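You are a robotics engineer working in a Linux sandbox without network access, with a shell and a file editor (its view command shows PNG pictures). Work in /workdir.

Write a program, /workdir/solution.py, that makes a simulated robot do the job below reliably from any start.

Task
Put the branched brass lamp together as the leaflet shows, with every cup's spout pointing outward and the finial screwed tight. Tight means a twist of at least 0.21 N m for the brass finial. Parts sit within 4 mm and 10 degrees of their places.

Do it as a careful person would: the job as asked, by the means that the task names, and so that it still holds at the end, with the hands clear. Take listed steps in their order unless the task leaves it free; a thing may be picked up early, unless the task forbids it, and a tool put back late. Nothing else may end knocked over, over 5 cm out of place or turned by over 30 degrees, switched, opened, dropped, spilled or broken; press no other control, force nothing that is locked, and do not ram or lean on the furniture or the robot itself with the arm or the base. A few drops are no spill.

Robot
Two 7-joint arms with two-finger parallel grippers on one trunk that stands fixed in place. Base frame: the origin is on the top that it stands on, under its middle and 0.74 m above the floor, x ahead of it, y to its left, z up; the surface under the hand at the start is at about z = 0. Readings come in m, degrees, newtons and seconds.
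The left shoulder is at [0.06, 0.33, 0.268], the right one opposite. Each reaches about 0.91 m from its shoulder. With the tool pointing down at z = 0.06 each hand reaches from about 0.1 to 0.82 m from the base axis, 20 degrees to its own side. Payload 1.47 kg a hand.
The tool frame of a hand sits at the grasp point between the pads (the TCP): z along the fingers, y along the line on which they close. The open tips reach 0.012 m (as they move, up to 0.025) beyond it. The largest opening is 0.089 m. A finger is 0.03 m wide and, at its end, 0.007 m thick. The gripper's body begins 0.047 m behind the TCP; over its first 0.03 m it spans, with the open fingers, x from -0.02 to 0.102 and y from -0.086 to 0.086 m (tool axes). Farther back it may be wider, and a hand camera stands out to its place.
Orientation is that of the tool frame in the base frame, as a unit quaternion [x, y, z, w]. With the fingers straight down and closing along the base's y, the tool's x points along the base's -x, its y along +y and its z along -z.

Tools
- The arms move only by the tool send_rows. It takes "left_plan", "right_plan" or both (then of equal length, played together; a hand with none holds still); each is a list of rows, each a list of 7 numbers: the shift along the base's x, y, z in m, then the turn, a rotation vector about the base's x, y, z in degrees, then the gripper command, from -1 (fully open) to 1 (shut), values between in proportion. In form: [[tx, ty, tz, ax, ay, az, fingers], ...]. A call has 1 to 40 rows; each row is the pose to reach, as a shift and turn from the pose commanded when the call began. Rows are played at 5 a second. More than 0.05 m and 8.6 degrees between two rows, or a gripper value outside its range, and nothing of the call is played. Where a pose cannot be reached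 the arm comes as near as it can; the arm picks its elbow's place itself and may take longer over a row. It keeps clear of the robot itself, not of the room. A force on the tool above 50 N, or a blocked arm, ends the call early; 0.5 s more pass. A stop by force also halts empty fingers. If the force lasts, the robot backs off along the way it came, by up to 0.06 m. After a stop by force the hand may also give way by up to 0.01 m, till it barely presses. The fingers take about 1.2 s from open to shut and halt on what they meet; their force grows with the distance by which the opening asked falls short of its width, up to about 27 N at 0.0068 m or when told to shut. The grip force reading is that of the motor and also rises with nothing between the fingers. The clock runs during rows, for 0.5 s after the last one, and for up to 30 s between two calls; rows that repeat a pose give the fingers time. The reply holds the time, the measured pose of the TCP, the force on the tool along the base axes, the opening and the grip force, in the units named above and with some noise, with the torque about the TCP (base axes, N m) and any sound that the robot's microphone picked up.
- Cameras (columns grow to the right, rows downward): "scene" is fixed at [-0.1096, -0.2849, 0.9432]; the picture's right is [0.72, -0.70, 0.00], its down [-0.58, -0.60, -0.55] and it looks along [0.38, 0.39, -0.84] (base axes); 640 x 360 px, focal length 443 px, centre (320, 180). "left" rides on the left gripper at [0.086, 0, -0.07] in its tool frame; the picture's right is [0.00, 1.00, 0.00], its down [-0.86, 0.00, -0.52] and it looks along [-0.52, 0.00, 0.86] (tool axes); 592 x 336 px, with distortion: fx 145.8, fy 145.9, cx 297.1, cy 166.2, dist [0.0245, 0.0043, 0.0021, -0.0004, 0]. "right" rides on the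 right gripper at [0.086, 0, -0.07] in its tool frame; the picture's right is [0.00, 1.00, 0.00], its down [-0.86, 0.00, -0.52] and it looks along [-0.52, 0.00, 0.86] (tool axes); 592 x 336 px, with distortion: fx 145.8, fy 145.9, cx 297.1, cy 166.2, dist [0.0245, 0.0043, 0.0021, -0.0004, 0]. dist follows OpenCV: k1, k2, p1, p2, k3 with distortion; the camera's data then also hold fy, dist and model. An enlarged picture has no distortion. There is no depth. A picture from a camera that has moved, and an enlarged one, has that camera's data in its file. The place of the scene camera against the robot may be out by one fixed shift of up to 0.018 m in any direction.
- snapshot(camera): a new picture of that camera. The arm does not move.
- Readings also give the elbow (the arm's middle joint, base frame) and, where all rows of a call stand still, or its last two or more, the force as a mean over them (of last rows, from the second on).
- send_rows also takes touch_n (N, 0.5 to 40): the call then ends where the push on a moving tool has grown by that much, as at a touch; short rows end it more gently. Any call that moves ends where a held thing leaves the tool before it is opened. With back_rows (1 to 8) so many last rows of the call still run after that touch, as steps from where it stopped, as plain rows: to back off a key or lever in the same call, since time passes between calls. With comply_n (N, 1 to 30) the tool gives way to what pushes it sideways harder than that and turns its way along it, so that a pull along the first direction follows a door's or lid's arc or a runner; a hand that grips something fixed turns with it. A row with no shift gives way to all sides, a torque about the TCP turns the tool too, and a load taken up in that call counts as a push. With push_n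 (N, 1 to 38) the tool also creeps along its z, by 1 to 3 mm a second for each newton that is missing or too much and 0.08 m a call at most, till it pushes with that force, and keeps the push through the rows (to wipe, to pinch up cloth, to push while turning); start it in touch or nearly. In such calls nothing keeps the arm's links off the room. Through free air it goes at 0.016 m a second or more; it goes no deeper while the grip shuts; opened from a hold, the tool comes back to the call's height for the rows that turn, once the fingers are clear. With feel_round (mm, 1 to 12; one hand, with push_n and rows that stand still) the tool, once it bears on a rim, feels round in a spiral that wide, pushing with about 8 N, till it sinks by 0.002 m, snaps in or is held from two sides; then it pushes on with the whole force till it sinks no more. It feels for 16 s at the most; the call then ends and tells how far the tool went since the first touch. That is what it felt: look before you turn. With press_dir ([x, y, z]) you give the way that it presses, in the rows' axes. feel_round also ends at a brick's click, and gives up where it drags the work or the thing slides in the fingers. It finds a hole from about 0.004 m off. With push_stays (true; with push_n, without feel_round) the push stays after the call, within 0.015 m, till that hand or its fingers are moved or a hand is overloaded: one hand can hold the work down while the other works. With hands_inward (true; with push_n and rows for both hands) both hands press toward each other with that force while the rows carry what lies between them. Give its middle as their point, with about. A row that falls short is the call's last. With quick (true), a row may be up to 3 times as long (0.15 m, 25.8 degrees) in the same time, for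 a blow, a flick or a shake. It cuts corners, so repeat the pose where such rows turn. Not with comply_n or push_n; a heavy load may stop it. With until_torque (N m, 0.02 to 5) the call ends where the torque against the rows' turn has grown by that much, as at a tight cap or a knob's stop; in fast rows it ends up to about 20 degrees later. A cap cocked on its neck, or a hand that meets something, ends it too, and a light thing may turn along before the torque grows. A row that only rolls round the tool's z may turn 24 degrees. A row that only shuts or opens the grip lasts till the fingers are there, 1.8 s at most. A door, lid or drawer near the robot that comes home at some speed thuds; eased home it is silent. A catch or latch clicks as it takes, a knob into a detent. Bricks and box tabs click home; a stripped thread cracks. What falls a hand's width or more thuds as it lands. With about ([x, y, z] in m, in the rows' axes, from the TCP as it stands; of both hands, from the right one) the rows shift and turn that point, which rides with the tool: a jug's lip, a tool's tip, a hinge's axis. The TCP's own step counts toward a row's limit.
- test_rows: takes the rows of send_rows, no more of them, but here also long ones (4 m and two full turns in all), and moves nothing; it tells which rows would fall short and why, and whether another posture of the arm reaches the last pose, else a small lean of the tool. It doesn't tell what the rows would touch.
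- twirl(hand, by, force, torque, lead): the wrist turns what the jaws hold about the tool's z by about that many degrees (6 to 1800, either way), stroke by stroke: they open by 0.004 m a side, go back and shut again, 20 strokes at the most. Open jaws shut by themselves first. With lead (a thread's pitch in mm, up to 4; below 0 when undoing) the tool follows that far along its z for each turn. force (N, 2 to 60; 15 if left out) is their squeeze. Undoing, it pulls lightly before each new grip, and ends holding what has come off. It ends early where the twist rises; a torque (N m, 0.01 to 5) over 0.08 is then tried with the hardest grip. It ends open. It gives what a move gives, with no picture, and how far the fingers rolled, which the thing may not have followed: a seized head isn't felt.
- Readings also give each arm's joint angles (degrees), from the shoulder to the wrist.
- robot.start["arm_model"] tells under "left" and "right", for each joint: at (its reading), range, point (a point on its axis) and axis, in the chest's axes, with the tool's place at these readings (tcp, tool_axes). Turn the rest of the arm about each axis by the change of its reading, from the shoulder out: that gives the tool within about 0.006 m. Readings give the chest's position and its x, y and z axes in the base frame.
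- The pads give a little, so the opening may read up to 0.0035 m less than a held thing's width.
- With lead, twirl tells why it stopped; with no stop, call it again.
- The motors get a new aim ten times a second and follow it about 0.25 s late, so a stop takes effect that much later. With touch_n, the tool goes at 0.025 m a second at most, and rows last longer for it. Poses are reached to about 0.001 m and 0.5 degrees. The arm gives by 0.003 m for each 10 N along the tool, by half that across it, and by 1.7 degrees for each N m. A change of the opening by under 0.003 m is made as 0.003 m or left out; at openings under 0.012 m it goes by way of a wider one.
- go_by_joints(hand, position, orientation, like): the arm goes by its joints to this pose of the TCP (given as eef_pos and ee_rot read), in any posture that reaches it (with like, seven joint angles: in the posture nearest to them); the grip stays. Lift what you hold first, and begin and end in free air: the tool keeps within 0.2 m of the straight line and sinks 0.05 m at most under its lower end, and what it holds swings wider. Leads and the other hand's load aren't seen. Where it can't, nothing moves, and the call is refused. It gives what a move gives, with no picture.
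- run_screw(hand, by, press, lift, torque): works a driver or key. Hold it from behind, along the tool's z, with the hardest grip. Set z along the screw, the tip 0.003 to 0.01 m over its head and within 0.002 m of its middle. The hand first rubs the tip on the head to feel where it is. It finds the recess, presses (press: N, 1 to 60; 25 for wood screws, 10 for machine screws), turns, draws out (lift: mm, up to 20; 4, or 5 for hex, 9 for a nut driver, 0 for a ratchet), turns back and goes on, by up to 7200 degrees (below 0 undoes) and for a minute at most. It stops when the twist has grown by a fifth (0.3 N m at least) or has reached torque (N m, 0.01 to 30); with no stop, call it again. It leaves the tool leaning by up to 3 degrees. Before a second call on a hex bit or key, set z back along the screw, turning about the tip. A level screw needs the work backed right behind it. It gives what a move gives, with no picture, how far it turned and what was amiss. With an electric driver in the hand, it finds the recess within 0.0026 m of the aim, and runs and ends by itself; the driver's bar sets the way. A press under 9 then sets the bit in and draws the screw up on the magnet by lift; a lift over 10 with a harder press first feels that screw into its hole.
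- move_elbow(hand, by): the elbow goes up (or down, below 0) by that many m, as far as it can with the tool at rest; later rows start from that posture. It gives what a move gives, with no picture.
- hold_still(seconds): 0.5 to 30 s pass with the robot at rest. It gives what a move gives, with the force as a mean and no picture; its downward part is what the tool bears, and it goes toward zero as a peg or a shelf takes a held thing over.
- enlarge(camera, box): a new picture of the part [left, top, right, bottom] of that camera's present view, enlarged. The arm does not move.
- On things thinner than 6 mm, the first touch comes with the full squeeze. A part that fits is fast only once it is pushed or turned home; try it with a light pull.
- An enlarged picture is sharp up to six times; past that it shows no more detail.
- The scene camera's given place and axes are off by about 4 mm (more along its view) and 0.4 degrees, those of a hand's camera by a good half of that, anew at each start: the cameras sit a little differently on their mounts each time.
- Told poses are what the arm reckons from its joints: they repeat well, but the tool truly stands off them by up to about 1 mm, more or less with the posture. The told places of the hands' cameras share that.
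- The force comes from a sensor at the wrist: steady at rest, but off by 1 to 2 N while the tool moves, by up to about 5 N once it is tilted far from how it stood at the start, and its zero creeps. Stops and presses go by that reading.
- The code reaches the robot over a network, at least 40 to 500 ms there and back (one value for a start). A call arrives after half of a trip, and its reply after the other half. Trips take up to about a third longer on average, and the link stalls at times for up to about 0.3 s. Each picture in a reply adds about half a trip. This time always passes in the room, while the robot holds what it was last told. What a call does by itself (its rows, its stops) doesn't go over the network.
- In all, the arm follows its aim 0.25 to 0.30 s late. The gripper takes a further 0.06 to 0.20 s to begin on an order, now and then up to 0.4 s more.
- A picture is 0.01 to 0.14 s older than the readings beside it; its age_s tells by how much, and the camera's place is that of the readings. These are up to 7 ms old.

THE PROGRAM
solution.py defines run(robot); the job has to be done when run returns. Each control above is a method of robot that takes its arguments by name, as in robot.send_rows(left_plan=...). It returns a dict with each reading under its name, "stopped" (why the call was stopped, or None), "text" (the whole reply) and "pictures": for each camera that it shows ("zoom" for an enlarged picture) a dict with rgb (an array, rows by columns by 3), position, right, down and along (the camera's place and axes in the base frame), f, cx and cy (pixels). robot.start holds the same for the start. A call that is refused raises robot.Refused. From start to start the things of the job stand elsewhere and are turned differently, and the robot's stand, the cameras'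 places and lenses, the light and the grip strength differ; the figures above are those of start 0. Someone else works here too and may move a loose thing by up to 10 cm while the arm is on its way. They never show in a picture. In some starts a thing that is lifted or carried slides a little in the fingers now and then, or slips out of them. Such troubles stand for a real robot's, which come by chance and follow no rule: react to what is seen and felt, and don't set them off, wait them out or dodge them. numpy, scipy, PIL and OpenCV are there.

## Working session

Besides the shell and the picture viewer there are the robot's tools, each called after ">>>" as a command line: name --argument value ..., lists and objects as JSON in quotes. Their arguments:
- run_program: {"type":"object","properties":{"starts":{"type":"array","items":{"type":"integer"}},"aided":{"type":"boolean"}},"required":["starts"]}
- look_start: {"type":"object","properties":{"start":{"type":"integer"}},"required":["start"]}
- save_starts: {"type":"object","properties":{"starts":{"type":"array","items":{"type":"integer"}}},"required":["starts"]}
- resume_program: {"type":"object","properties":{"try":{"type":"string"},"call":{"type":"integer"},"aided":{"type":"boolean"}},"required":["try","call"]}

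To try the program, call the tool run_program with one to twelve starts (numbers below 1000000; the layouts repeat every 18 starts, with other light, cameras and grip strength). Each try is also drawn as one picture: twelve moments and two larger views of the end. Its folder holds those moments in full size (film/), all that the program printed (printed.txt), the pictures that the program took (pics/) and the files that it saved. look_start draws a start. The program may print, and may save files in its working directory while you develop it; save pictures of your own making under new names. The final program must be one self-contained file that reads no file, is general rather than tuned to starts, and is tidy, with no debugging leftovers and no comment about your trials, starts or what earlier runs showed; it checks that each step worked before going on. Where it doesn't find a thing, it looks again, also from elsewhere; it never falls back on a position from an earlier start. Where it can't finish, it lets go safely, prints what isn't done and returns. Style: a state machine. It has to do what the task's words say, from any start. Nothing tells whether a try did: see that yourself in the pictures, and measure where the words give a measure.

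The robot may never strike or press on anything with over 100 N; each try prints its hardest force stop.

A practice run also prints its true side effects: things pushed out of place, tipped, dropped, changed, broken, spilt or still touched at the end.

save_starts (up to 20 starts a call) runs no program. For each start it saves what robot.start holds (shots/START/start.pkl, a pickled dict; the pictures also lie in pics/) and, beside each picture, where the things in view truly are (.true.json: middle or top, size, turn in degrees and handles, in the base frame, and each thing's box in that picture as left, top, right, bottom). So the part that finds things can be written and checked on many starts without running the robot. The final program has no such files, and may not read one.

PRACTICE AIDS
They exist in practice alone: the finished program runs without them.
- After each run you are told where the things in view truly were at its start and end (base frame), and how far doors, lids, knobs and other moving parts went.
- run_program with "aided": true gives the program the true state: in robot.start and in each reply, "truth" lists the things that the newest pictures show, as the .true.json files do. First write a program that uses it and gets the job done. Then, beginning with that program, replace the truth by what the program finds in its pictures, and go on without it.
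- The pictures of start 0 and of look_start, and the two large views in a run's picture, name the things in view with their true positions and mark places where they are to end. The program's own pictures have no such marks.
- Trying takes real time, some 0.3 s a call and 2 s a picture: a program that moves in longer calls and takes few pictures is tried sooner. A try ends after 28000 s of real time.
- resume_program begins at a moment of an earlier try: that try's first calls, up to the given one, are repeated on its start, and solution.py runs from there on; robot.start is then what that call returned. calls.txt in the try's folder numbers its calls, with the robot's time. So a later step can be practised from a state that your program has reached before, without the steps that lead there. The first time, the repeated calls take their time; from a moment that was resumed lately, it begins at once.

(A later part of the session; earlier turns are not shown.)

```bash
cd /workdir && cat src/40_vision.py src/45_finding.py
```

```text
# ---------------------------------------------------------------- pictures

def stitch(tiles):
    """One picture, its focal length and its centre from enlargements taken at one place."""
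    f = float(tiles[0]['f'])
    centres = [np.array([tile['cx'], tile['cy']], float) - 0.5 for tile in tiles]
    if len(tiles) == 1:
        return np.asarray(tiles[0]['rgb']), f, centres[0]
    scales = [f / tile['f'] for tile in tiles]
    low = np.min([-k * c for k, c in zip(scales, centres)], 0)
    high = np.max([k * (PICTURE - 2 - c) for k, c in zip(scales, centres)], 0)
    size = tuple((high - low).astype(int).tolist())
    total, weights = 0, 0
    for tile, k, c in zip(tiles, scales, centres):
        warp = np.c_[k * np.eye(2), -k * c - low]
        rgb = np.asarray(tile['rgb'], np.float32)
        inward = cv2.distanceTransform(np.pad(np.ones(rgb.shape[:2], np.uint8), 1), cv2.DIST_L1, 3)[1:-1, 1:-1]
        weight = cv2.warpAffine(inward, warp, size)[..., None] + 1e-4
        total = total + weight * cv2.warpAffine(rgb, warp, size, borderMode=cv2.BORDER_REPLICATE)
        weights = weights + weight
    return np.round(total / weights).astype(np.uint8), f, -low


class View:
    """An undistorted picture with the pose of its camera (x right, y down, z along)."""

    def __init__(self, rgb, f, centre, tool, mount, opening):
        self.rgb, self.f, self.centre = rgb, f, centre
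        self.tool, self.camera = tool, tool * mount
        self.fingers = [(fingers(opening), tool)]
        self.load = []
        self.size = np.array(self.rgb.shape[1::-1])
        smooth = cv2.GaussianBlur(self.rgb.astype(np.float32), (0, 0), 0.9)
        self.tone = np.log(smooth + 14)

    def project(self, points):
        q = (np.asarray(points) - self.camera.p) @ self.camera.R
        depth = np.maximum(q[..., 2], 1e-3)
        return self.f * q[..., :2] / depth[..., None] + self.centre, depth

    def inside(self, pixels, margin=0):
        return np.all((pixels >= margin) & (pixels <= self.size - 1 - margin), axis=-1)

    def ray(self, pixels):
        q = (np.asarray(pixels, float) - self.centre) / self.f
        return unit(np.concatenate([q, np.ones_like(q[..., :1])], -1) @ self.camera.R.T)

    def on_level(self, pixels, z):
        ray = self.ray(pixels)
        return self.camera.p + ray * ((z - self.camera.p[2]) / ray[..., 2:])

    def likeness(self, colour, known):
        """How much each pixel looks like brass or like a blue tray; far below 0 on the hand and on known shapes."""
        yellow = self.tone @ np.array([0.6, 0.4, -1], np.float32)
        yellow -= np.median(yellow[(yellow > -0.1) & (yellow < 0.4)])
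        result = np.clip((yellow - 0.15) / 0.22 if colour == 'brass' else (-yellow - 0.2) / 0.2, 0, 1)
        result = cv2.morphologyEx(result, cv2.MORPH_CLOSE, np.ones((7, 7), np.uint8))
        covered = np.zeros(result.shape, np.uint8)
        for shape, pose in [*self.fingers, *self.load, *known]:
            corners = pose(shape.points)[shape.faces]
            pixels, depth = self.project(corners[self.faces_front(shape, pose)])
            for face in np.round(pixels[depth.min(1) > 0.02]).astype(np.int32):
                cv2.fillConvexPoly(covered, face, 1)
        return np.where(cv2.dilate(covered, np.ones((5, 5), np.uint8)), np.float32(-100), result)

    def faces_front(self, shape, pose):
        eye = pose.inv()(self.camera.p)
        return np.einsum('ij,ij->i', shape.normals, eye - shape.points[shape.faces[:, 0]]) > 0

    def flattened(self, image, corner, cell, size):
        """An image of this view, laid on a level grid; far below 0 outside it."""
        lens = np.array([[self.f, 0, self.centre[0]], [0, self.f, self.centre[1]], [0, 0, 1]])
        warp = lens @ self.camera.R.T @ np.c_[cell * EY, cell * EX, corner - self.camera.p]
        return cv2.warpPerspective(image, warp, (int(size[1]), int(size[0])), borderValue=-100,
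                                   flags=cv2.INTER_LINEAR | cv2.WARP_INVERSE_MAP)

    def hidden(self, points, shape, pose, slack=0.0012):
        """Which points have the shape between them and the camera."""
        pixels, depth = self.project(points)
        result = np.zeros(len(pixels), bool)
        flat, far = self.project(pose(shape.points))
        if far.min() > depth.max() or np.any(flat.min(0) > pixels.max(0)) or np.any(flat.max(0) < pixels.min(0)):
            return result
        faces = shape.faces[self.faces_front(shape, pose)]
        flat, far = flat[faces], far[faces]
        keep = far.min(1) > 0.002
        flat, far = flat[keep], far[keep]
        low, high = flat.min(1), flat.max(1)
        i, t = np.nonzero((pixels[:, None, 0] >= low[:, 0]) & (pixels[:, None, 0] <= high[:, 0])
                          & (pixels[:, None, 1] >= low[:, 1]) & (pixels[:, None, 1] <= high[:, 1]))
        d = flat[t] - pixels[i, None]
        e = np.roll(d, -1, axis=1)
        share = np.roll(d[..., 0] * e[..., 1] - d[..., 1] * e[..., 0], -1, axis=1)
        total = share.sum(1, keepdims=True)
        share = share / np.where(np.abs(total) < 1e-9, np.inf, total)
        covered = (share.min(1) > 1e-6) & ((share / far[t]).sum(1) * (depth[i] - slack) > 1)
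        result[i[covered]] = True
        return result


class Edges:
    """The edges that a shape at a pose should show in a view, and the true ones near each."""

    CHOICES = 6

    def __init__(self, view, shape, pose, reach, others=(), count=260):
        eye = pose.inv()(view.camera.p)
        self.scale = view.f / max(view.project(pose(shape.middle))[1], 0.03)
        spacing = max(3.0 / self.scale, 12 * shape.radius / count)
        edge, share, rim = shape.outline(eye, spacing)
        ends = pose(shape.points[shape.edges[edge]])
        points = ends[:, 0] + share[:, None] * (ends[:, 1] - ends[:, 0])
        pixels, depth = view.project(points)
        along = unit(view.project(points + 1e-4 * unit(ends[:, 1] - ends[:, 0]))[0] - pixels)
        normal = np.c_[along[:, 1], -along[:, 0]]
        outward = view.project(points + 1e-4 * shape.flanks[edge].sum(1) @ pose.R.T)[0] - pixels
        normal *= np.where(np.einsum('ij,ij->i', normal, outward) < 0, -1, 1)[:, None]
        keep = np.flatnonzero(view.inside(pixels, 4) & (depth > 0.02))
        for other, place in [(shape, pose), *others, *view.fingers, *view.load]:
            if len(keep):
                keep = keep[~view.hidden(points[keep], other, place)]
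        self.view, self.edge, self.share, self.rim = view, edge[keep], share[keep], rim[keep]
        self.points, self.pixels, self.normal = points[keep], pixels[keep], normal[keep]
        q = (self.pixels - view.centre) / view.f
        self.pull = (np.c_[self.normal, -np.einsum('ij,ij->i', self.normal, q)]
                     @ view.camera.R.T) * (view.f / depth[keep])[:, None]
        self.offset = np.zeros((len(keep), self.CHOICES))
        self.strength = np.zeros((len(keep), self.CHOICES))
        if len(keep):
            self.search(int(np.clip(reach * self.scale, 5, 70)))

    def search(self, reach):
        steps = np.arange(-reach - 2, reach + 3)
        along = np.c_[-self.normal[:, 1], self.normal[:, 0]]
        line = self.pixels[:, None] + steps[:, None] * self.normal[:, None]
        tone = 0
        for side in (-2, 0, 2):
            at = (line + side * along[:, None]).astype(np.float32)
            tone = tone + cv2.remap(self.view.tone, at, None, cv2.INTER_LINEAR,
                                    borderMode=cv2.BORDER_REPLICATE) / 3
        slope = (tone[:, 2:] - tone[:, :-2]) / 2
        grey = slope.mean(2)
        change = np.sqrt(grey ** 2 + 3 * ((slope - grey[..., None]) ** 2).mean(2))
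        before, here, after = change[:, :-2], change[:, 1:-1], change[:, 2:]
        peak = np.where((here >= before) & (here > after), np.maximum(here - 0.012, 0), 0)
        exact = steps[2:-2] + np.clip(0.5 * (before - after) / np.minimum(before - 2 * here + after, -1e-9), -1, 1)
        best = np.argsort(-peak, axis=1)[:, :self.CHOICES]
        self.offset = np.take_along_axis(exact, best, 1)
        peak = np.take_along_axis(peak, best, 1)
        self.strength = peak / (peak + 0.035)


class Fit:
    """The result of fitting a shape: its pose, and the share of its edges that were found."""

    def __init__(self, pose, found, count, spread):
        self.pose, self.found, self.count, self.spread = pose, found, count, spread


def spread(shift, degrees, axes=np.eye(3)):
    """How far a guessed pose may be off: a matrix that takes unit noise to a shift and a turn."""
    result = np.zeros((6, 6))
    result[:3, :3] = axes * np.maximum(np.broadcast_to(shift, 3), 1e-6)
    result[3:, 3:] = axes * np.radians(np.maximum(np.broadcast_to(degrees, 3), 1e-3))
    return result


def fit(views, shape, guess, doubt, others=(), tries=40, slack=0.0):
    """Move a shape from a guessed pose, within the doubt about it, until its edges match the views.

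    others are shapes with poses that may hide it; slack is how far the views may disagree.
    """
    pivot = guess(shape.middle)
    reach = 2.5 * (np.linalg.norm(doubt[:3], 2) + 0.5 * shape.radius * np.linalg.norm(doubt[3:], 2) + slack)
    rng = np.random.default_rng(1)
    size = 6 + 2 * len(views) * (slack > 0)
    state, pose = np.zeros(size), guess
    for stage in range(3):
        sets = [Edges(view, shape, pose, reach, others) for view in views]
        count = sum(len(s.points) for s in sets)
        if count < 12:
            return Fit(guess, 0.0, count, doubt)
        about = pivot + doubt[:3] @ state[:6]
        J = np.vstack([np.c_[s.pull, np.cross(s.points - about, s.pull)] for s in sets]) @ doubt
        if slack:
            J = np.c_[J, block_diag(*[slack * s.scale * s.normal for s in sets])]
        offset = np.vstack([s.offset for s in sets]) - (J[:, 6:] @ state[6:])[:, None]
        strength = np.vstack([s.strength for s in sets])
        widest = max(reach * max(s.scale for s in sets) / 4, 1.5)
        starts = np.zeros((tries if stage == 0 else max(tries // 4, 1), size))
        starts[1:, :6] = rng.normal(size=(len(starts) - 1, 6))
        if stage:
            starts[1:] *= np.minimum(1, widest / np.maximum(np.sqrt((J ** 2).mean(0)), 1e-6))
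        for width in np.geomspace(min(widest, 12), 1.0, 14):
            miss = offset - (starts @ J.T)[..., None]
            weight = strength * np.exp(-0.5 * (miss / width) ** 2)
            weight /= weight.sum(2, keepdims=True) + 0.15
            trust = 0.25 / width ** 2
            normal = trust * (J.T * weight.sum(2)[:, None]) @ J + np.eye(size)
            force = trust * (weight * miss).sum(2) @ J - (state + starts)
            starts += np.linalg.solve(normal, force[..., None])[..., 0]
        miss = offset - (starts @ J.T)[..., None]
        match = (strength * np.exp(-0.5 * (miss / 1.3) ** 2)).max(2)
        best = np.argmax(match.sum(1) - ((state + starts) ** 2).sum(1))
        state = state + starts[best]
        step = doubt @ state[:6]
        pose = guess.turned(Rotation.from_rotvec(step[3:]).as_matrix(), pivot).shifted(step[:3])
        reach = max(reach / 3, 0.0012 + 2 * slack)
    left = doubt @ np.linalg.cholesky(np.linalg.inv(normal[best])[:6, :6])
    return Fit(pose, float((match[best] > 0.2).mean()), count, left)


# ---------------------------------------------------------------- finding things

CELL = 0.0025


def resting(kind, fallen):
    """The rotations in which a part is looked for: as it is laid out, or as it may lie after a fall."""
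    if kind is ARM:
        rolls = (-135, 135, 180) if fallen else (0, -25, 25, -65, 65, -92, 92)
        return [turn(UP, yaw) @ turn(EX, roll) @ turn(EY, 5 * (abs(roll) < 45))
                for yaw in range(0, 360, 10) for roll in rolls]
    spins = [0] if not kind.symmetry else np.arange(0, 360 / kind.symmetry, 30 if kind is CUP else 18)
    if not fallen or kind is FOOT:
        return [turn(UP, spin) for spin in spins]
    upside_down = [turn(UP, spin) @ turn(EX, 180) for spin in spins if kind not in (RING, BEAD, FINIAL)]
    lean = {CUP: 60, FINIAL: 100}.get(kind, 90)
    lying = [turn(UP, yaw) @ turn(EY, lean) @ turn(UP, spin) for yaw in range(0, 360, 20)
             for spin in (spins[1::2] if kind is CUP else [0]) if kind is not DISH]
    return upside_down + lying


def pattern(kind, R):
    """Points just under the top of a part that rests so, and points just beside it, which tell it from others."""
    rng = np.random.default_rng(0)
    points = kind.cloud[kind.cloud[:, 2] < 0.07] @ R.T
    plan = np.zeros((200, 200), np.uint8)
    plan[tuple(np.round(points[:, :2] / MM).astype(int).T + 100)] = 1
    plan = cv2.morphologyEx(plan, cv2.MORPH_CLOSE, np.ones((7, 7), np.uint8))
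    within, apart = (cv2.distanceTransform(side, cv2.DIST_L2, 3) for side in (plan, 1 - plan))
    tree, lowest = cKDTree(points[:, :2]), points[:, 2].min()
    heights = lowest + 0.88 * (points[:, 2] - lowest)
    probes = []
    for zone in (within > 2, (apart > 3.5) & (apart < 6)):
        places = (rng.permutation(np.argwhere(zone))[:44] - 100) * MM
        probes.append(np.c_[places, heights[tree.query(places, 5)[1]].max(1)])
    return R, *probes, lowest


@lru_cache(maxsize=None)
def patterns(kind, fallen):
    return [pattern(kind, R) for R in resting(kind, fallen)]


class Hull:
    """The space over the table in cells, each rated by how much of a colour all views show there."""

    def __init__(self, views, colour, low, high, known=()):
        self.low = np.array(low, float)
        size = ((np.array(high) - low) / CELL).astype(int) + 1
        least, total, seen = np.ones(size, np.float32), np.zeros(size, np.float32), np.zeros(size, np.float32)
        for view in views:
            shade = view.likeness(colour, [thing.body for thing in known])
            layers = np.dstack([view.flattened(shade, self.low + k * CELL * UP, CELL, size[:2])
                                for k in range(size[2])])
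            shown = layers >= 0
            least = np.where(shown, np.minimum(least, layers), least)
            total += layers * shown
            seen += shown
        self.rating = (0.7 * least + 0.3 * total / np.maximum(seen, 1)) * (seen >= 2)

    def at(self, points):
        cells = np.round((points - self.low) / CELL).astype(int)
        return self.rating[tuple(np.moveaxis(np.clip(cells, 0, np.array(self.rating.shape) - 1), -1, 0))]

    def clear(self, thing):
        """Forget the cells over and under a thing."""
        points = thing.points
        cells = np.round((points[points[:, 2] < 0.08] - self.low)[:, :2] / CELL).astype(int)
        cells = cells[np.all((cells >= 0) & (cells < self.rating.shape[:2]), axis=1)]
        plan = np.zeros(self.rating.shape[:2], np.uint8)
        plan[tuple(cells.T)] = 1
        self.rating[cv2.dilate(plan, np.ones((3, 3), np.uint8)) > 0] = 0

    def guesses(self, kind, fallen):
        """Rated poses at which a part would fill the cells."""
        filled = self.low + CELL * np.argwhere(self.rating > 0.45)
        for R, inner, outer, lowest in patterns(kind, fallen):
            places = filled - inner[0]
            lift = places[:, 2] + lowest
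            places = places[(lift > -0.002) & (lift < (0.028 if fallen or kind is ARM else 0.006))]
            for few in (inner[1:4], inner[4:12]):
                places = places[self.at(places[:, None] + few).mean(1) > 0.5]
            scores = self.at(places[:, None] + inner).mean(1) - 0.7 * self.at(places[:, None] + outer).mean(1)
            while len(scores) and scores.max() > 0.5:
                best = places[scores.argmax()]
                yield scores.max(), Thing(kind, Pose(best, R))
                scores = np.where(np.linalg.norm(level(places - best), axis=1) < 0.02, 0, scores)


def showing(views, thing, most=3):
    """The views that show a thing best."""
    good = [view for view in views if view.inside(view.project(thing.middle)[0], 25)]
    return sorted(good, key=lambda view: np.linalg.norm(view.camera.p - thing.middle))[:most]


def confirm(views, hull, thing, known, fallen):
    """Fit a guessed part to the views; returns how well it then matches them, from 0 to 1."""
    kind = thing.kind
    doubt = spread(0.002, [0.5, 0.5, 8 * bool(kind.symmetry)])
    if fallen or kind is ARM:
        doubt = spread([0.002, 0.002, 0.004], [8, 8, 5])
    others = [other.body for other in known] + [(HOLDER.shape, thing.pose)] * (kind is CUP and not fallen)
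    result = fit(showing(views, thing), kind.shape, thing.pose, doubt, others, tries=16, slack=0.001)
    thing.pose = result.pose
    _, inner, outer, lowest = pattern(kind, thing.pose.R)
    if thing.pose.p[2] + lowest < -0.005:
        return 0.0
    filled, spilt = hull.at(thing.pose.p + inner).mean(), hull.at(thing.pose.p + outer).mean()
    return float(result.found * min(1, filled + 0.25) - 0.2 * spilt)


def pick_out(views, hull, wanted, known, fallen, least):
    """The wanted parts in a hull that match the views at least so well."""
    found = []
    guesses = sorted((g for kind in dict.fromkeys(wanted) for g in hull.guesses(kind, fallen)), key=lambda g: -g[0])
    while guesses:
        top, first = guesses[0]
        near = [g for g in guesses if np.linalg.norm(level(g[1].middle - first.middle)) < 0.012]
        guesses = [g for g in guesses if g not in near]
        trials = []
        for score, thing in near:
            if score > top - 0.25 and [t.kind for _, t in trials].count(thing.kind) < {CUP: 9, ARM: 6}.get(thing.kind, 4):
                trials.append((confirm(views, hull, thing, known + found, fallen), thing))
        merit, thing = max(trials, key=lambda trial: trial[0])
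        TRACE('find', top, [(round(m, 2), t.kind.name) for m, t in trials], thing)
        if merit > least:
            found.append(thing)
            hull.clear(thing)
            guesses = [g for g in guesses if g[1].kind in lacking(wanted, found)
                       and hull.at(g[1].points[::7]).mean() > 0.3]
    return found


def lacking(kinds, things):
    """What is left of a list of kinds when each thing takes its own away."""
    left = list(kinds)
    for thing in things:
        if thing.kind in left:
            left.remove(thing.kind)
    return left


def find_parts(zones, wanted, known):
    """Brass parts of the wanted kinds besides the known things; a zone is views and the box that they show."""
    found = []
    for kinds, fallen, least in [(set(wanted) - {ARM}, False, 0.8), ({ARM}, False, 0.8), (wanted, False, 0.68),
                                 (wanted, True, 0.72)]:
        for views, low, high in zones:
            left = [kind for kind in lacking(wanted, found) if kind in kinds]
            if left:
                hull = Hull(views, 'brass', low, high, known + found)
                found += pick_out(views, hull, left, known + found, fallen, least)
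    return found


def find_trays(views, low, high):
    hull = Hull(views, 'blue', [*low[:2], 0.008], [*high[:2], 0.009])
    blue = cv2.morphologyEx((hull.rating[..., 0] > 0.5).astype(np.uint8), cv2.MORPH_OPEN, np.ones((2, 2), np.uint8))
    trays = []
    for contour in cv2.findContours(blue, cv2.RETR_EXTERNAL, cv2.CHAIN_APPROX_SIMPLE)[0]:
        centre, size, degrees = cv2.minAreaRect(np.ascontiguousarray(contour[..., ::-1]))
        if min(size) * CELL > 0.2:
            guess = Pose(level(hull.low) + CELL * np.r_[centre, 0], turn(UP, (degrees + 45) % 90 - 45))
            fits = [fit(showing(views, Thing(kind, guess)), kind.shape, guess, spread([0.003, 0.003, 0], [0, 0, 1]),
                        slack=0.0008) for kind in TRAYS]
            best = int(np.argmax([result.found for result in fits]))
            trays.append(Thing(TRAYS[best], fits[best].pose))
    return trays


def find_leaflet(views):
    """The leaflet's stand, by the contrast along the lower edge and the sides of its white face."""
    slope = unit([149, 0, 258])
    edge = [(y * EY, slope) for y in np.linspace(-0.2, 0.2, 12)]
    edge += [(side * 0.21 * EY + d * slope, -side * EY) for side in (-1, 1) for d in np.linspace(0.01, 0.13, 7)]
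    probes = np.array([[p + 0.004 * inward, p - 0.004 * inward] for p, inward in edge]) + 0.003 * UP
    places = np.stack(np.meshgrid(np.arange(0.36, 0.66, 0.004), np.arange(-0.2, 0.25, 0.005), 0), -1).reshape(-1, 3)
    trials = []
    for yaw in range(-14, 15, 2):
        points = places[:, None, None] + probes @ turn(UP, yaw).T
        score = np.zeros(len(places))
        for view in views:
            pixels = view.project(points)[0]
            tone = cv2.remap(view.tone[..., 2].copy(), pixels.reshape(len(places), -1, 2).astype(np.float32), None,
                             cv2.INTER_LINEAR).reshape(len(places), -1, 2)
            score += (np.clip(tone[..., 0] - tone[..., 1], -0.2, 0.2) * view.inside(pixels, 20).all(2)).sum(1)
        trials.append((score.max(), Pose(places[score.argmax()], turn(UP, yaw))))
    return Thing(LEAFLET, max(trials, key=lambda trial: trial[0])[1])
```

```bash
cd /workdir && cat src/50_kinematics.py src/60_hand.py src/65_space.py
```

```text
# ---------------------------------------------------------------- kinematics

class Chain:
    """The joints of one robot arm. All methods work on many postures at once."""

    EASY = np.array([0, -20, 0, 120, 0, 80, 0.0])
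    CARE = np.array([0.6, 0.3, 1, 0.1, 0.5, 0.1, 0])

    def __init__(self, model, chest):
        self.zero = np.array(model['at'], float)
        self.low, self.high = np.array(model['range'], float).T + [[4], [-4]]
        self.point = chest(model['point'])
        self.axis = unit(np.array(model['axis']) @ chest.R.T)
        self.tool = chest * Pose(model['tcp'], square(np.transpose(model['tool_axes'])))
        self.skew = np.cross(np.eye(3), self.axis[:, None])

    def forward(self, joints):
        """Tool positions and rotations, and each joint's point and axis."""
        a = np.radians(np.atleast_2d(joints) - self.zero)[..., None, None]
        steps = np.eye(3) + np.sin(a) * self.skew + (1 - np.cos(a)) * (self.skew @ self.skew)
        R, shift = np.tile(np.eye(3), (len(a), 1, 1)), 0
        points, axes = [], []
        for i in range(7):
            points.append(R @ self.point[i] + shift)
            axes.append(R @ self.axis[i])
            R = R @ steps[:, i]
            shift = points[i] - R @ self.point[i]
        return R @ self.tool.p + shift, R @ self.tool.R, np.stack(points, 1), np.stack(axes, 1)

    def solve(self, poses, start=None):
        """Joint angles for the poses, from start or else in an easy posture, and whether each pose is reached."""
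        goal = np.array([pose.p for pose in poses])
        axes_wanted = np.array([pose.R for pose in poses])
        away = goal - 0.2 * axes_wanted[:, :, 2] - self.point[0]
        liked = np.tile(self.EASY, (len(poses), 1))
        liked[:, 0] = np.degrees(np.arctan2(away[:, 1], away[:, 0])) * self.axis[0, 2]
        joints = liked.copy() if start is None else np.array(start, float)
        rounds = 24 if start is None else 10
        for k in range(rounds + 1):
            p, R, points, axes = self.forward(joints)
            miss = np.c_[goal - p, 0.3 * Rotation.from_matrix(axes_wanted @ R.swapaxes(1, 2)).as_rotvec()]
            if k == rounds:
                break
            J = np.concatenate([np.cross(axes, p[:, None] - points), 0.3 * axes], 2).swapaxes(1, 2)
            drift = 0.3 * self.CARE * np.radians(liked - joints) * (start is None and k < rounds - 5)
            rest = miss - np.einsum('ijk,ik->ij', J, drift)
            step = drift + np.einsum('ikj,ik->ij', J, np.linalg.solve(J @ J.swapaxes(1, 2) + 1e-4 * np.eye(6),
                                                                    rest[..., None])[..., 0])
            step[:, :6] /= np.maximum(1, np.abs(step[:, :6]).max(1, keepdims=True) / 0.4)
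            joints += np.degrees(step)
            joints[:, :6] = np.clip(joints[:, :6], self.low[:6], self.high[:6])
            if start is None:
                joints[:, 6] = wrap(joints[:, 6])
        return joints, (np.linalg.norm(miss, axis=1) < 0.001) & (np.abs(joints[:, 6]) < self.high[6] - 4)


# ---------------------------------------------------------------- the robot

WIDEST = 0.089
JAW_ROOM = 0.011
PICTURE = np.array([592, 336])


class Trouble(Exception):
    """A step did not work out."""


def facing(azimuth, tilt=0.0):
    """Tool axes pointing down, the camera toward an azimuth; a positive tilt lowers the camera."""
    return turn(UP, azimuth) @ turn(EY, tilt) @ np.diag([1.0, -1, -1])


def between(start, goal, count):
    """Poses along the straight way to a goal."""
    spin = Rotation.from_matrix(goal.R @ start.R.T).as_rotvec()
    return [Pose(start.p + t * (goal.p - start.p), Rotation.from_rotvec(t * spin).as_matrix() @ start.R)
            for t in np.arange(1, count + 1) / count]


class Link:
    """Calls the robot and keeps its newest readings."""

    def __init__(self, robot):
        self.robot = robot
        self.readings = dict(robot.start)

    def __call__(self, control, **arguments):
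        try:
            reply = getattr(self.robot, control)(**arguments)
        except self.robot.Refused as refusal:
            raise Trouble(f'{control} was refused: {refusal}') from None
        self.readings.update(reply)
        return reply


class Hand:
    """One arm with its gripper and camera."""

    def __init__(self, link, name):
        self.link, self.name = link, name
        self.side = 1 if name == 'left' else -1
        start = link.readings
        chest = Pose(start['chest position'], square(np.transpose(start['chest axes'])))
        self.chain = Chain(start['arm_model'][name], chest)
        self.optics = start['pictures'][name]
        self.mount = MOUNT
        self.bias = np.zeros(3)
        self.opening = WIDEST
        self.held = None
        self.grasp = None

    def read(self, what):
        return np.array(self.link.readings[f'{self.name}_{what}'], float)

    @property
    def pose(self):
        return Pose(self.read('eef_pos') + self.bias, Rotation.from_quat(self.read('ee_rot')).as_matrix())

    @property
    def joints(self):
        return self.read('joint angles')

    @property
    def width(self):
        return float(self.read('width'))

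    def rows(self, poses, start):
        jaws = float(np.clip(1 - 2 * self.opening / WIDEST, -1, 1))
        return {f'{self.name}_plan': [
            [*(pose.p - start.p).tolist(),
             *Rotation.from_matrix(pose.R @ start.R.T).as_rotvec(degrees=True).tolist(), jaws] for pose in poses]}

    def order(self, control, **arguments):
        """Give an order that moves the hand; returns why the robot stopped, if it did."""
        stopped = self.link(control, **arguments)['stopped']
        if self.held and (self.width < self.held.kind.width - 0.007 or 'left the tool' in (stopped or '')):
            raise Trouble(f'the {self.held.kind.name} slipped')
        return stopped

    def follow(self, poses, **options):
        start = self.pose
        for k in range(0, len(poses), 40):
            stopped = self.order('send_rows', **self.rows(poses[k:k + 40], start), **options)
            if stopped:
                return stopped
            start = poses[k:k + 40][-1]
        return None

    def line(self, goal, step):
        start = self.pose
        return between(start, goal, int(max(np.linalg.norm(goal.p - start.p) / step, start.degrees_to(goal) / 8)) + 1)

    def glide(self, goal, step=0.03):
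        """Go straight to a pose through free air."""
        stopped = self.follow(self.line(goal, step) + [goal])
        if stopped or np.linalg.norm(self.pose.p - goal.p) > 0.01:
            raise Trouble(f'the {self.name} hand did not get there: {stopped}')

    def feel(self, goal, newtons, step=0.005):
        """Go straight toward a pose until something keeps pushing back; returns how far short the hand is."""
        way, short = unit(goal.p - self.pose.p), np.linalg.norm(goal.p - self.pose.p)
        for _ in range(5):
            stopped = self.follow(self.line(goal, step) + [goal], touch_n=newtons)
            before, short = short, float((goal.p - self.pose.p) @ way)
            if not stopped or short < 0.0005 or before - short < 0.001:
                break
        return short

    def swing_to(self, joints):
        """Go to a posture by the joints, in pieces short enough to keep to the expected way."""
        start = self.joints
        count = int(np.abs(joints - start)[:6].max() / 50) + 1
        for piece in np.linspace(start, joints, count + 1)[1:]:
            p, R = self.chain.forward(piece)[:2]
            stopped = self.order('go_by_joints', hand=self.name, position=p[0].tolist(), like=piece.tolist(),
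                                 orientation=Rotation.from_matrix(R[0]).as_quat().tolist())
            if stopped:
                raise Trouble(f'the {self.name} arm was stopped: {stopped}')

    def set_jaws(self, opening):
        self.opening = min(opening, WIDEST)
        self.follow([self.pose])

    def release(self):
        """Open the fingers clear of what they hold."""
        kind, self.held = self.held.kind, None
        self.set_jaws(kind.width + JAW_ROOM)

    def calibrate(self):
        """Find where the camera sits on the hand, from how it sees the fingers."""
        view = self.look(self.pose(corners((-0.018, 0.018), (-0.06, 0.06), (-0.03, 0.015))))
        view.fingers = []
        doubt = spread([0.003, 0.003, 0.005], [0.1, 0.1, 0.3], view.camera.R)
        result = fit([view], fingers(self.width), view.tool, doubt, tries=100)
        if result.found > 0.45:
            self.mount = result.pose.inv() * view.camera
        return result.found > 0.45

    def regard(self, view):
        """Measure from a view how the held part lies in the fingers."""
        part, across, view.load = view.tool * self.grasp, view.tool.R[:, 1], []
        axes = square(np.c_[np.cross(across, part.R[:, 2]), across, part.R[:, 2]])
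        for slide, degrees, tries in [(0.002, 3, 40), (0.006, 12, 150)]:
            doubt = spread([slide, 0.0005, slide], [0.7, degrees, degrees], axes)
            result = fit([view], self.held.kind.shape, part, doubt, tries=tries)
            TRACE('regard', self, view, result)
            if result.found > 0.65:
                self.grasp = view.tool.inv() * result.pose
                view.load = [(self.held.kind.shape, result.pose)]
                return
        raise Trouble(f'the {self.held.kind.name} is not seen in the fingers')

    @property
    def load(self):
        """The pose of the held part."""
        return self.pose * self.grasp

    def bringing(self, pose):
        """The tool pose that brings the held part to a pose."""
        return pose * self.grasp.inv()

    def balls(self, joints):
        """The middles of balls that cover the arm from its elbow on, for each posture."""
        points = self.chain.forward(joints)[2]
        forearm = [points[:, 3] + t * (points[:, 4] - points[:, 3]) for t in np.linspace(0, 1, 7)]
        return np.stack(forearm + [points[:, 6]], 1)

    def look(self, points, least=2.0):
        """A picture of the points, enlarged at least so many times and pieced together if need be."""
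        q = (self.pose * MOUNT).inv()(points)
        middle = np.array([self.optics['cx'], self.optics['cy']])
        pixels = np.clip(self.optics['f'] * q[:, :2] / np.maximum(q[:, 2:], 0.02) + middle, 0, PICTURE)
        low, high = pixels.min(0), pixels.max(0)
        overlap = 5
        counts = np.maximum(np.ceil((high - low - overlap) / (PICTURE / least - overlap)), 1).astype(int)
        size = PICTURE * max((((high - low - overlap) / counts + overlap) / PICTURE).max(), 1 / 6)
        span = np.minimum(counts * (size - overlap) + overlap, PICTURE)
        corner = np.clip((low + high - span) / 2, 0, PICTURE - span)
        tiles = []
        for place in np.ndindex(*counts):
            at = corner + (span - size) * place / np.maximum(counts - 1, 1)
            box = np.clip([at, at + size], 0, PICTURE).ravel().tolist()
            tiles.append(self.link('enlarge', camera=self.name, box=box)['pictures']['zoom'])
        told = Pose(tiles[0]['position'], square(np.transpose([tiles[0][k] for k in ('right', 'down', 'along')])))
        tool = told * MOUNT.inv()
        self.bias = tool.p - self.read('eef_pos')
        view = View(*stitch(tiles), tool, self.mount, self.width)
        if self.held:
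            view.load = [(self.held.kind.shape, tool * self.grasp)]
        return view




# ---------------------------------------------------------------- planning

FAR = 0.03
LINK_RADIUS = 0.068


def box_gaps(points, boxes):
    """How far the nearest of the points is from each box, up to FAR; below 0 inside."""
    points = points[np.all((points > boxes[..., 0].min(0) - FAR) & (points < boxes[..., 1].max(0) + FAR), axis=1)]
    beyond = [np.abs(points[:, k] - boxes[:, k].mean(1)[:, None]) - np.diff(boxes[:, k]) / 2 for k in range(3)]
    return np.maximum(np.maximum(beyond[0], beyond[1]), beyond[2]).min(1, initial=FAR)


def way_up(pose):
    """Upward, as far as that lies in the plane of the finger pads."""
    return unit(UP - pose.R[:, 1] * pose.R[2, 1])


class Space:
    """What stands in the way of a hand and its arm."""

    def __init__(self, hand, things, other):
        points = np.vstack([thing.points for thing in things])
        self.points = points[points[:, 2] > TRAY_FLOOR + 0.002]
        self.tree = cKDTree(self.points)
        self.trays = [thing.pose.inv() for thing in things if thing.kind in TRAYS]
        self.hand = hand
        self.other = cKDTree(other)

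    def floor(self, p):
        return TRAY_FLOOR * any(np.all(np.abs(tray(p)[:2]) < (0.145, 0.155)) for tray in self.trays)

    def hand_gaps(self, pose, width, shifts=np.zeros((1, 3))):
        """The room round the fingers and round the rest of the hand, for each shift of a pose."""
        boxes = hand_boxes(width)
        lowest = pose.p[2] + (boxes * pose.R[2, :, None]).min(2).sum(1) - self.floor(pose.p)
        local = (self.points[np.abs(self.points[:, 1] - pose.p[1]) < 0.21] - pose.p) @ pose.R
        for shift in shifts:
            gaps = np.minimum(box_gaps(local - shift @ pose.R, boxes), lowest + shift[2])
            yield gaps[:4].min(), gaps[4:].min()

    def arm_gap(self, joints):
        balls = self.hand.balls(joints).reshape(-1, 3)
        things = self.tree.query(balls, distance_upper_bound=0.2)[0].min() - LINK_RADIUS
        return min(things, balls[:, 2].min() - LINK_RADIUS, self.other.query(balls)[0].min() - 2.4 * LINK_RADIUS)

    def crowding(self, pose, joints, width, least=0.0012):
        """A price for how tight it is at a pose and on the way up from it; endless where that is blocked."""
        lifts = np.array([0, 0.012, 0.025, 0.045, 0.07, 0.1, 0.14, 0.18])
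        shifts = np.outer(np.minimum(lifts, 0.06), way_up(pose)) + np.outer(np.maximum(lifts - 0.06, 0), UP)
        room = np.full(2, FAR)
        for gaps in self.hand_gaps(pose, width, shifts):
            room = np.minimum(room, gaps)
            if room[0] < least or room[1] < least + 0.002:
                return np.inf
        arm = self.arm_gap(joints)
        if arm < 4 * least:
            return np.inf
        return float((np.maximum(1 - np.r_[room, arm] / [0.005, 0.016, 0.04], 0) ** 2) @ [3, 3, 3])

    def ladder(self, pose, joints, heights):
        """For each height, the pose raised to it or as near to it as the arm can go, with its joint angles."""
        for z in heights:
            raised = Pose([*pose.p[:2], z], pose.R)
            if 0 < z - pose.p[2] < 0.04:
                found, reached = self.hand.chain.solve([raised], [joints])
                if reached[0] and found[0, 3] > 30 and self.arm_gap(found) > 0.005:
                    pose, joints = raised, found[0]
            yield pose, joints

    def passage(self, postures):
        """The least room round the arm, the hand and its load on the way through some postures."""
        path = np.vstack([np.linspace(a, b, int(np.abs(b - a).max() / 3) + 2) for a, b in zip(postures, postures[1:])])
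        room = self.arm_gap(path)
        for p, R in zip(*self.hand.chain.forward(path)[:2]):
            room = min(room, *next(self.hand_gaps(Pose(p, R), max(self.hand.width, 0.03))))
            if self.hand.held:
                load = (Pose(p, R) * self.hand.grasp)(self.hand.held.kind.cloud[::5])
                room = min(room, self.tree.query(load, distance_upper_bound=FAR)[0].min())
        return room


class Stance:
    """A pose of a hand, the joint angles for it and a price for how awkward it is."""

    def __init__(self, pose, joints, price, number):
        self.pose, self.joints, self.price, self.number = pose, joints, price, number


def stances(hand, poses, prices=0.0):
    """Stances for those of the poses that point downward and are in reach, the cheapest first."""
    lean = np.array([angle(pose.R[:, 2], -UP) for pose in poses])
    usable = np.flatnonzero(lean < 58)
    if not len(usable):
        return []
    joints, reached = hand.chain.solve([poses[k] for k in usable])
    strain = (((joints - [0, 10, 0, 100, 0, 85, 0]) / [130, 95, 80, 65, 110, 72, 175]) ** 4).sum(1)
    prices = (prices + 0.5 * (lean / 40) ** 2)[usable] + strain
    return [Stance(poses[usable[k]], joints[k], prices[k], usable[k]) for k in np.argsort(prices)
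            if reached[k] and joints[k, 5] > 8]


@lru_cache(maxsize=None)
def grips(kind):
    """Ways to grip a part: the tool pose in the part's frame, a price, and the family of grips that differ by spin."""
    tip = tip_reach(kind.width)
    result = []
    for aside, share, price in [(0, 1, 0), (0.008, 1, 0.3), (-0.008, 1, 0.3),
                                (0, 0.6, 0.7), (0.008, 0.6, 1), (-0.008, 0.6, 1)]:
        for lean in range(-180, 180, 10):
            for spin in range(0, 360, 15):
                R = facing(spin, lean)
                askew = abs(R[1, 1]) * (kind is ARM)
                if askew < 0.6 and not (kind is FINIAL and aside and not lean):
                    pose = Pose(kind.grip + R @ [-aside, 0, share * kind.depth - tip], R)
                    result.append((pose, price + 3 * askew, (aside, share, lean)))
    return result


def only_pads_touch(kind, grip):
    gaps = box_gaps(grip.inv()(kind.cloud), hand_boxes(kind.width))
    return gaps[:4].min() > -0.0008 and gaps[4:].min() > 0.004


def plan_placing(space, kind, grasp, places, lean, bound=np.inf, least=0.0012):
    """The best stance in which a part held so is at one of the places, or None."""
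    best = None
    if angle(grasp.R[:, 2], -UP) <= lean:
        for stance in stances(space.hand, [place * grasp.inv() for place in places]):
            if stance.price >= bound:
                break
            stance.price += space.crowding(stance.pose, stance.joints, kind.width + JAW_ROOM, least)
            if stance.price < bound:
                best, bound = stance, stance.price
    return best


def plan_picking(before, after, thing, places, lean, failed, bound):
    """The best stance in which to take a thing so that it can be put at one of the places, or None."""
    kind, best, tried = thing.kind, None, {}
    choices = [choice for choice in grips(kind) if angle(choice[0].R[:, 2], -UP) <= lean]
    poses = [thing.pose * grip for grip, _, _ in choices]
    prices = np.array([price for _, price, _ in choices])
    for pose in failed:
        prices += [2 * (np.linalg.norm(pose.p - other.p) < 0.03 and np.trace(pose.R.T @ other.R) > 2.8) for other in poses]
    for stance in stances(before.hand, poses, prices):
        grip, _, family = choices[stance.number]
        key = family if kind.seat else stance.number
        if stance.price >= bound:
            break
        if (key in tried and tried[key] is None) or not only_pads_touch(kind, grip):
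            continue
        stance.price += before.crowding(stance.pose, stance.joints, kind.width + JAW_ROOM)
        if stance.price < bound and key not in tried:
            tried[key] = plan_placing(after, kind, grip.inv(), places, lean, bound - stance.price * (not kind.seat))
        if tried.get(key) and stance.price + tried[key].price < bound:
            stance.price += tried[key].price
            best, bound = stance, stance.price
    return best
```

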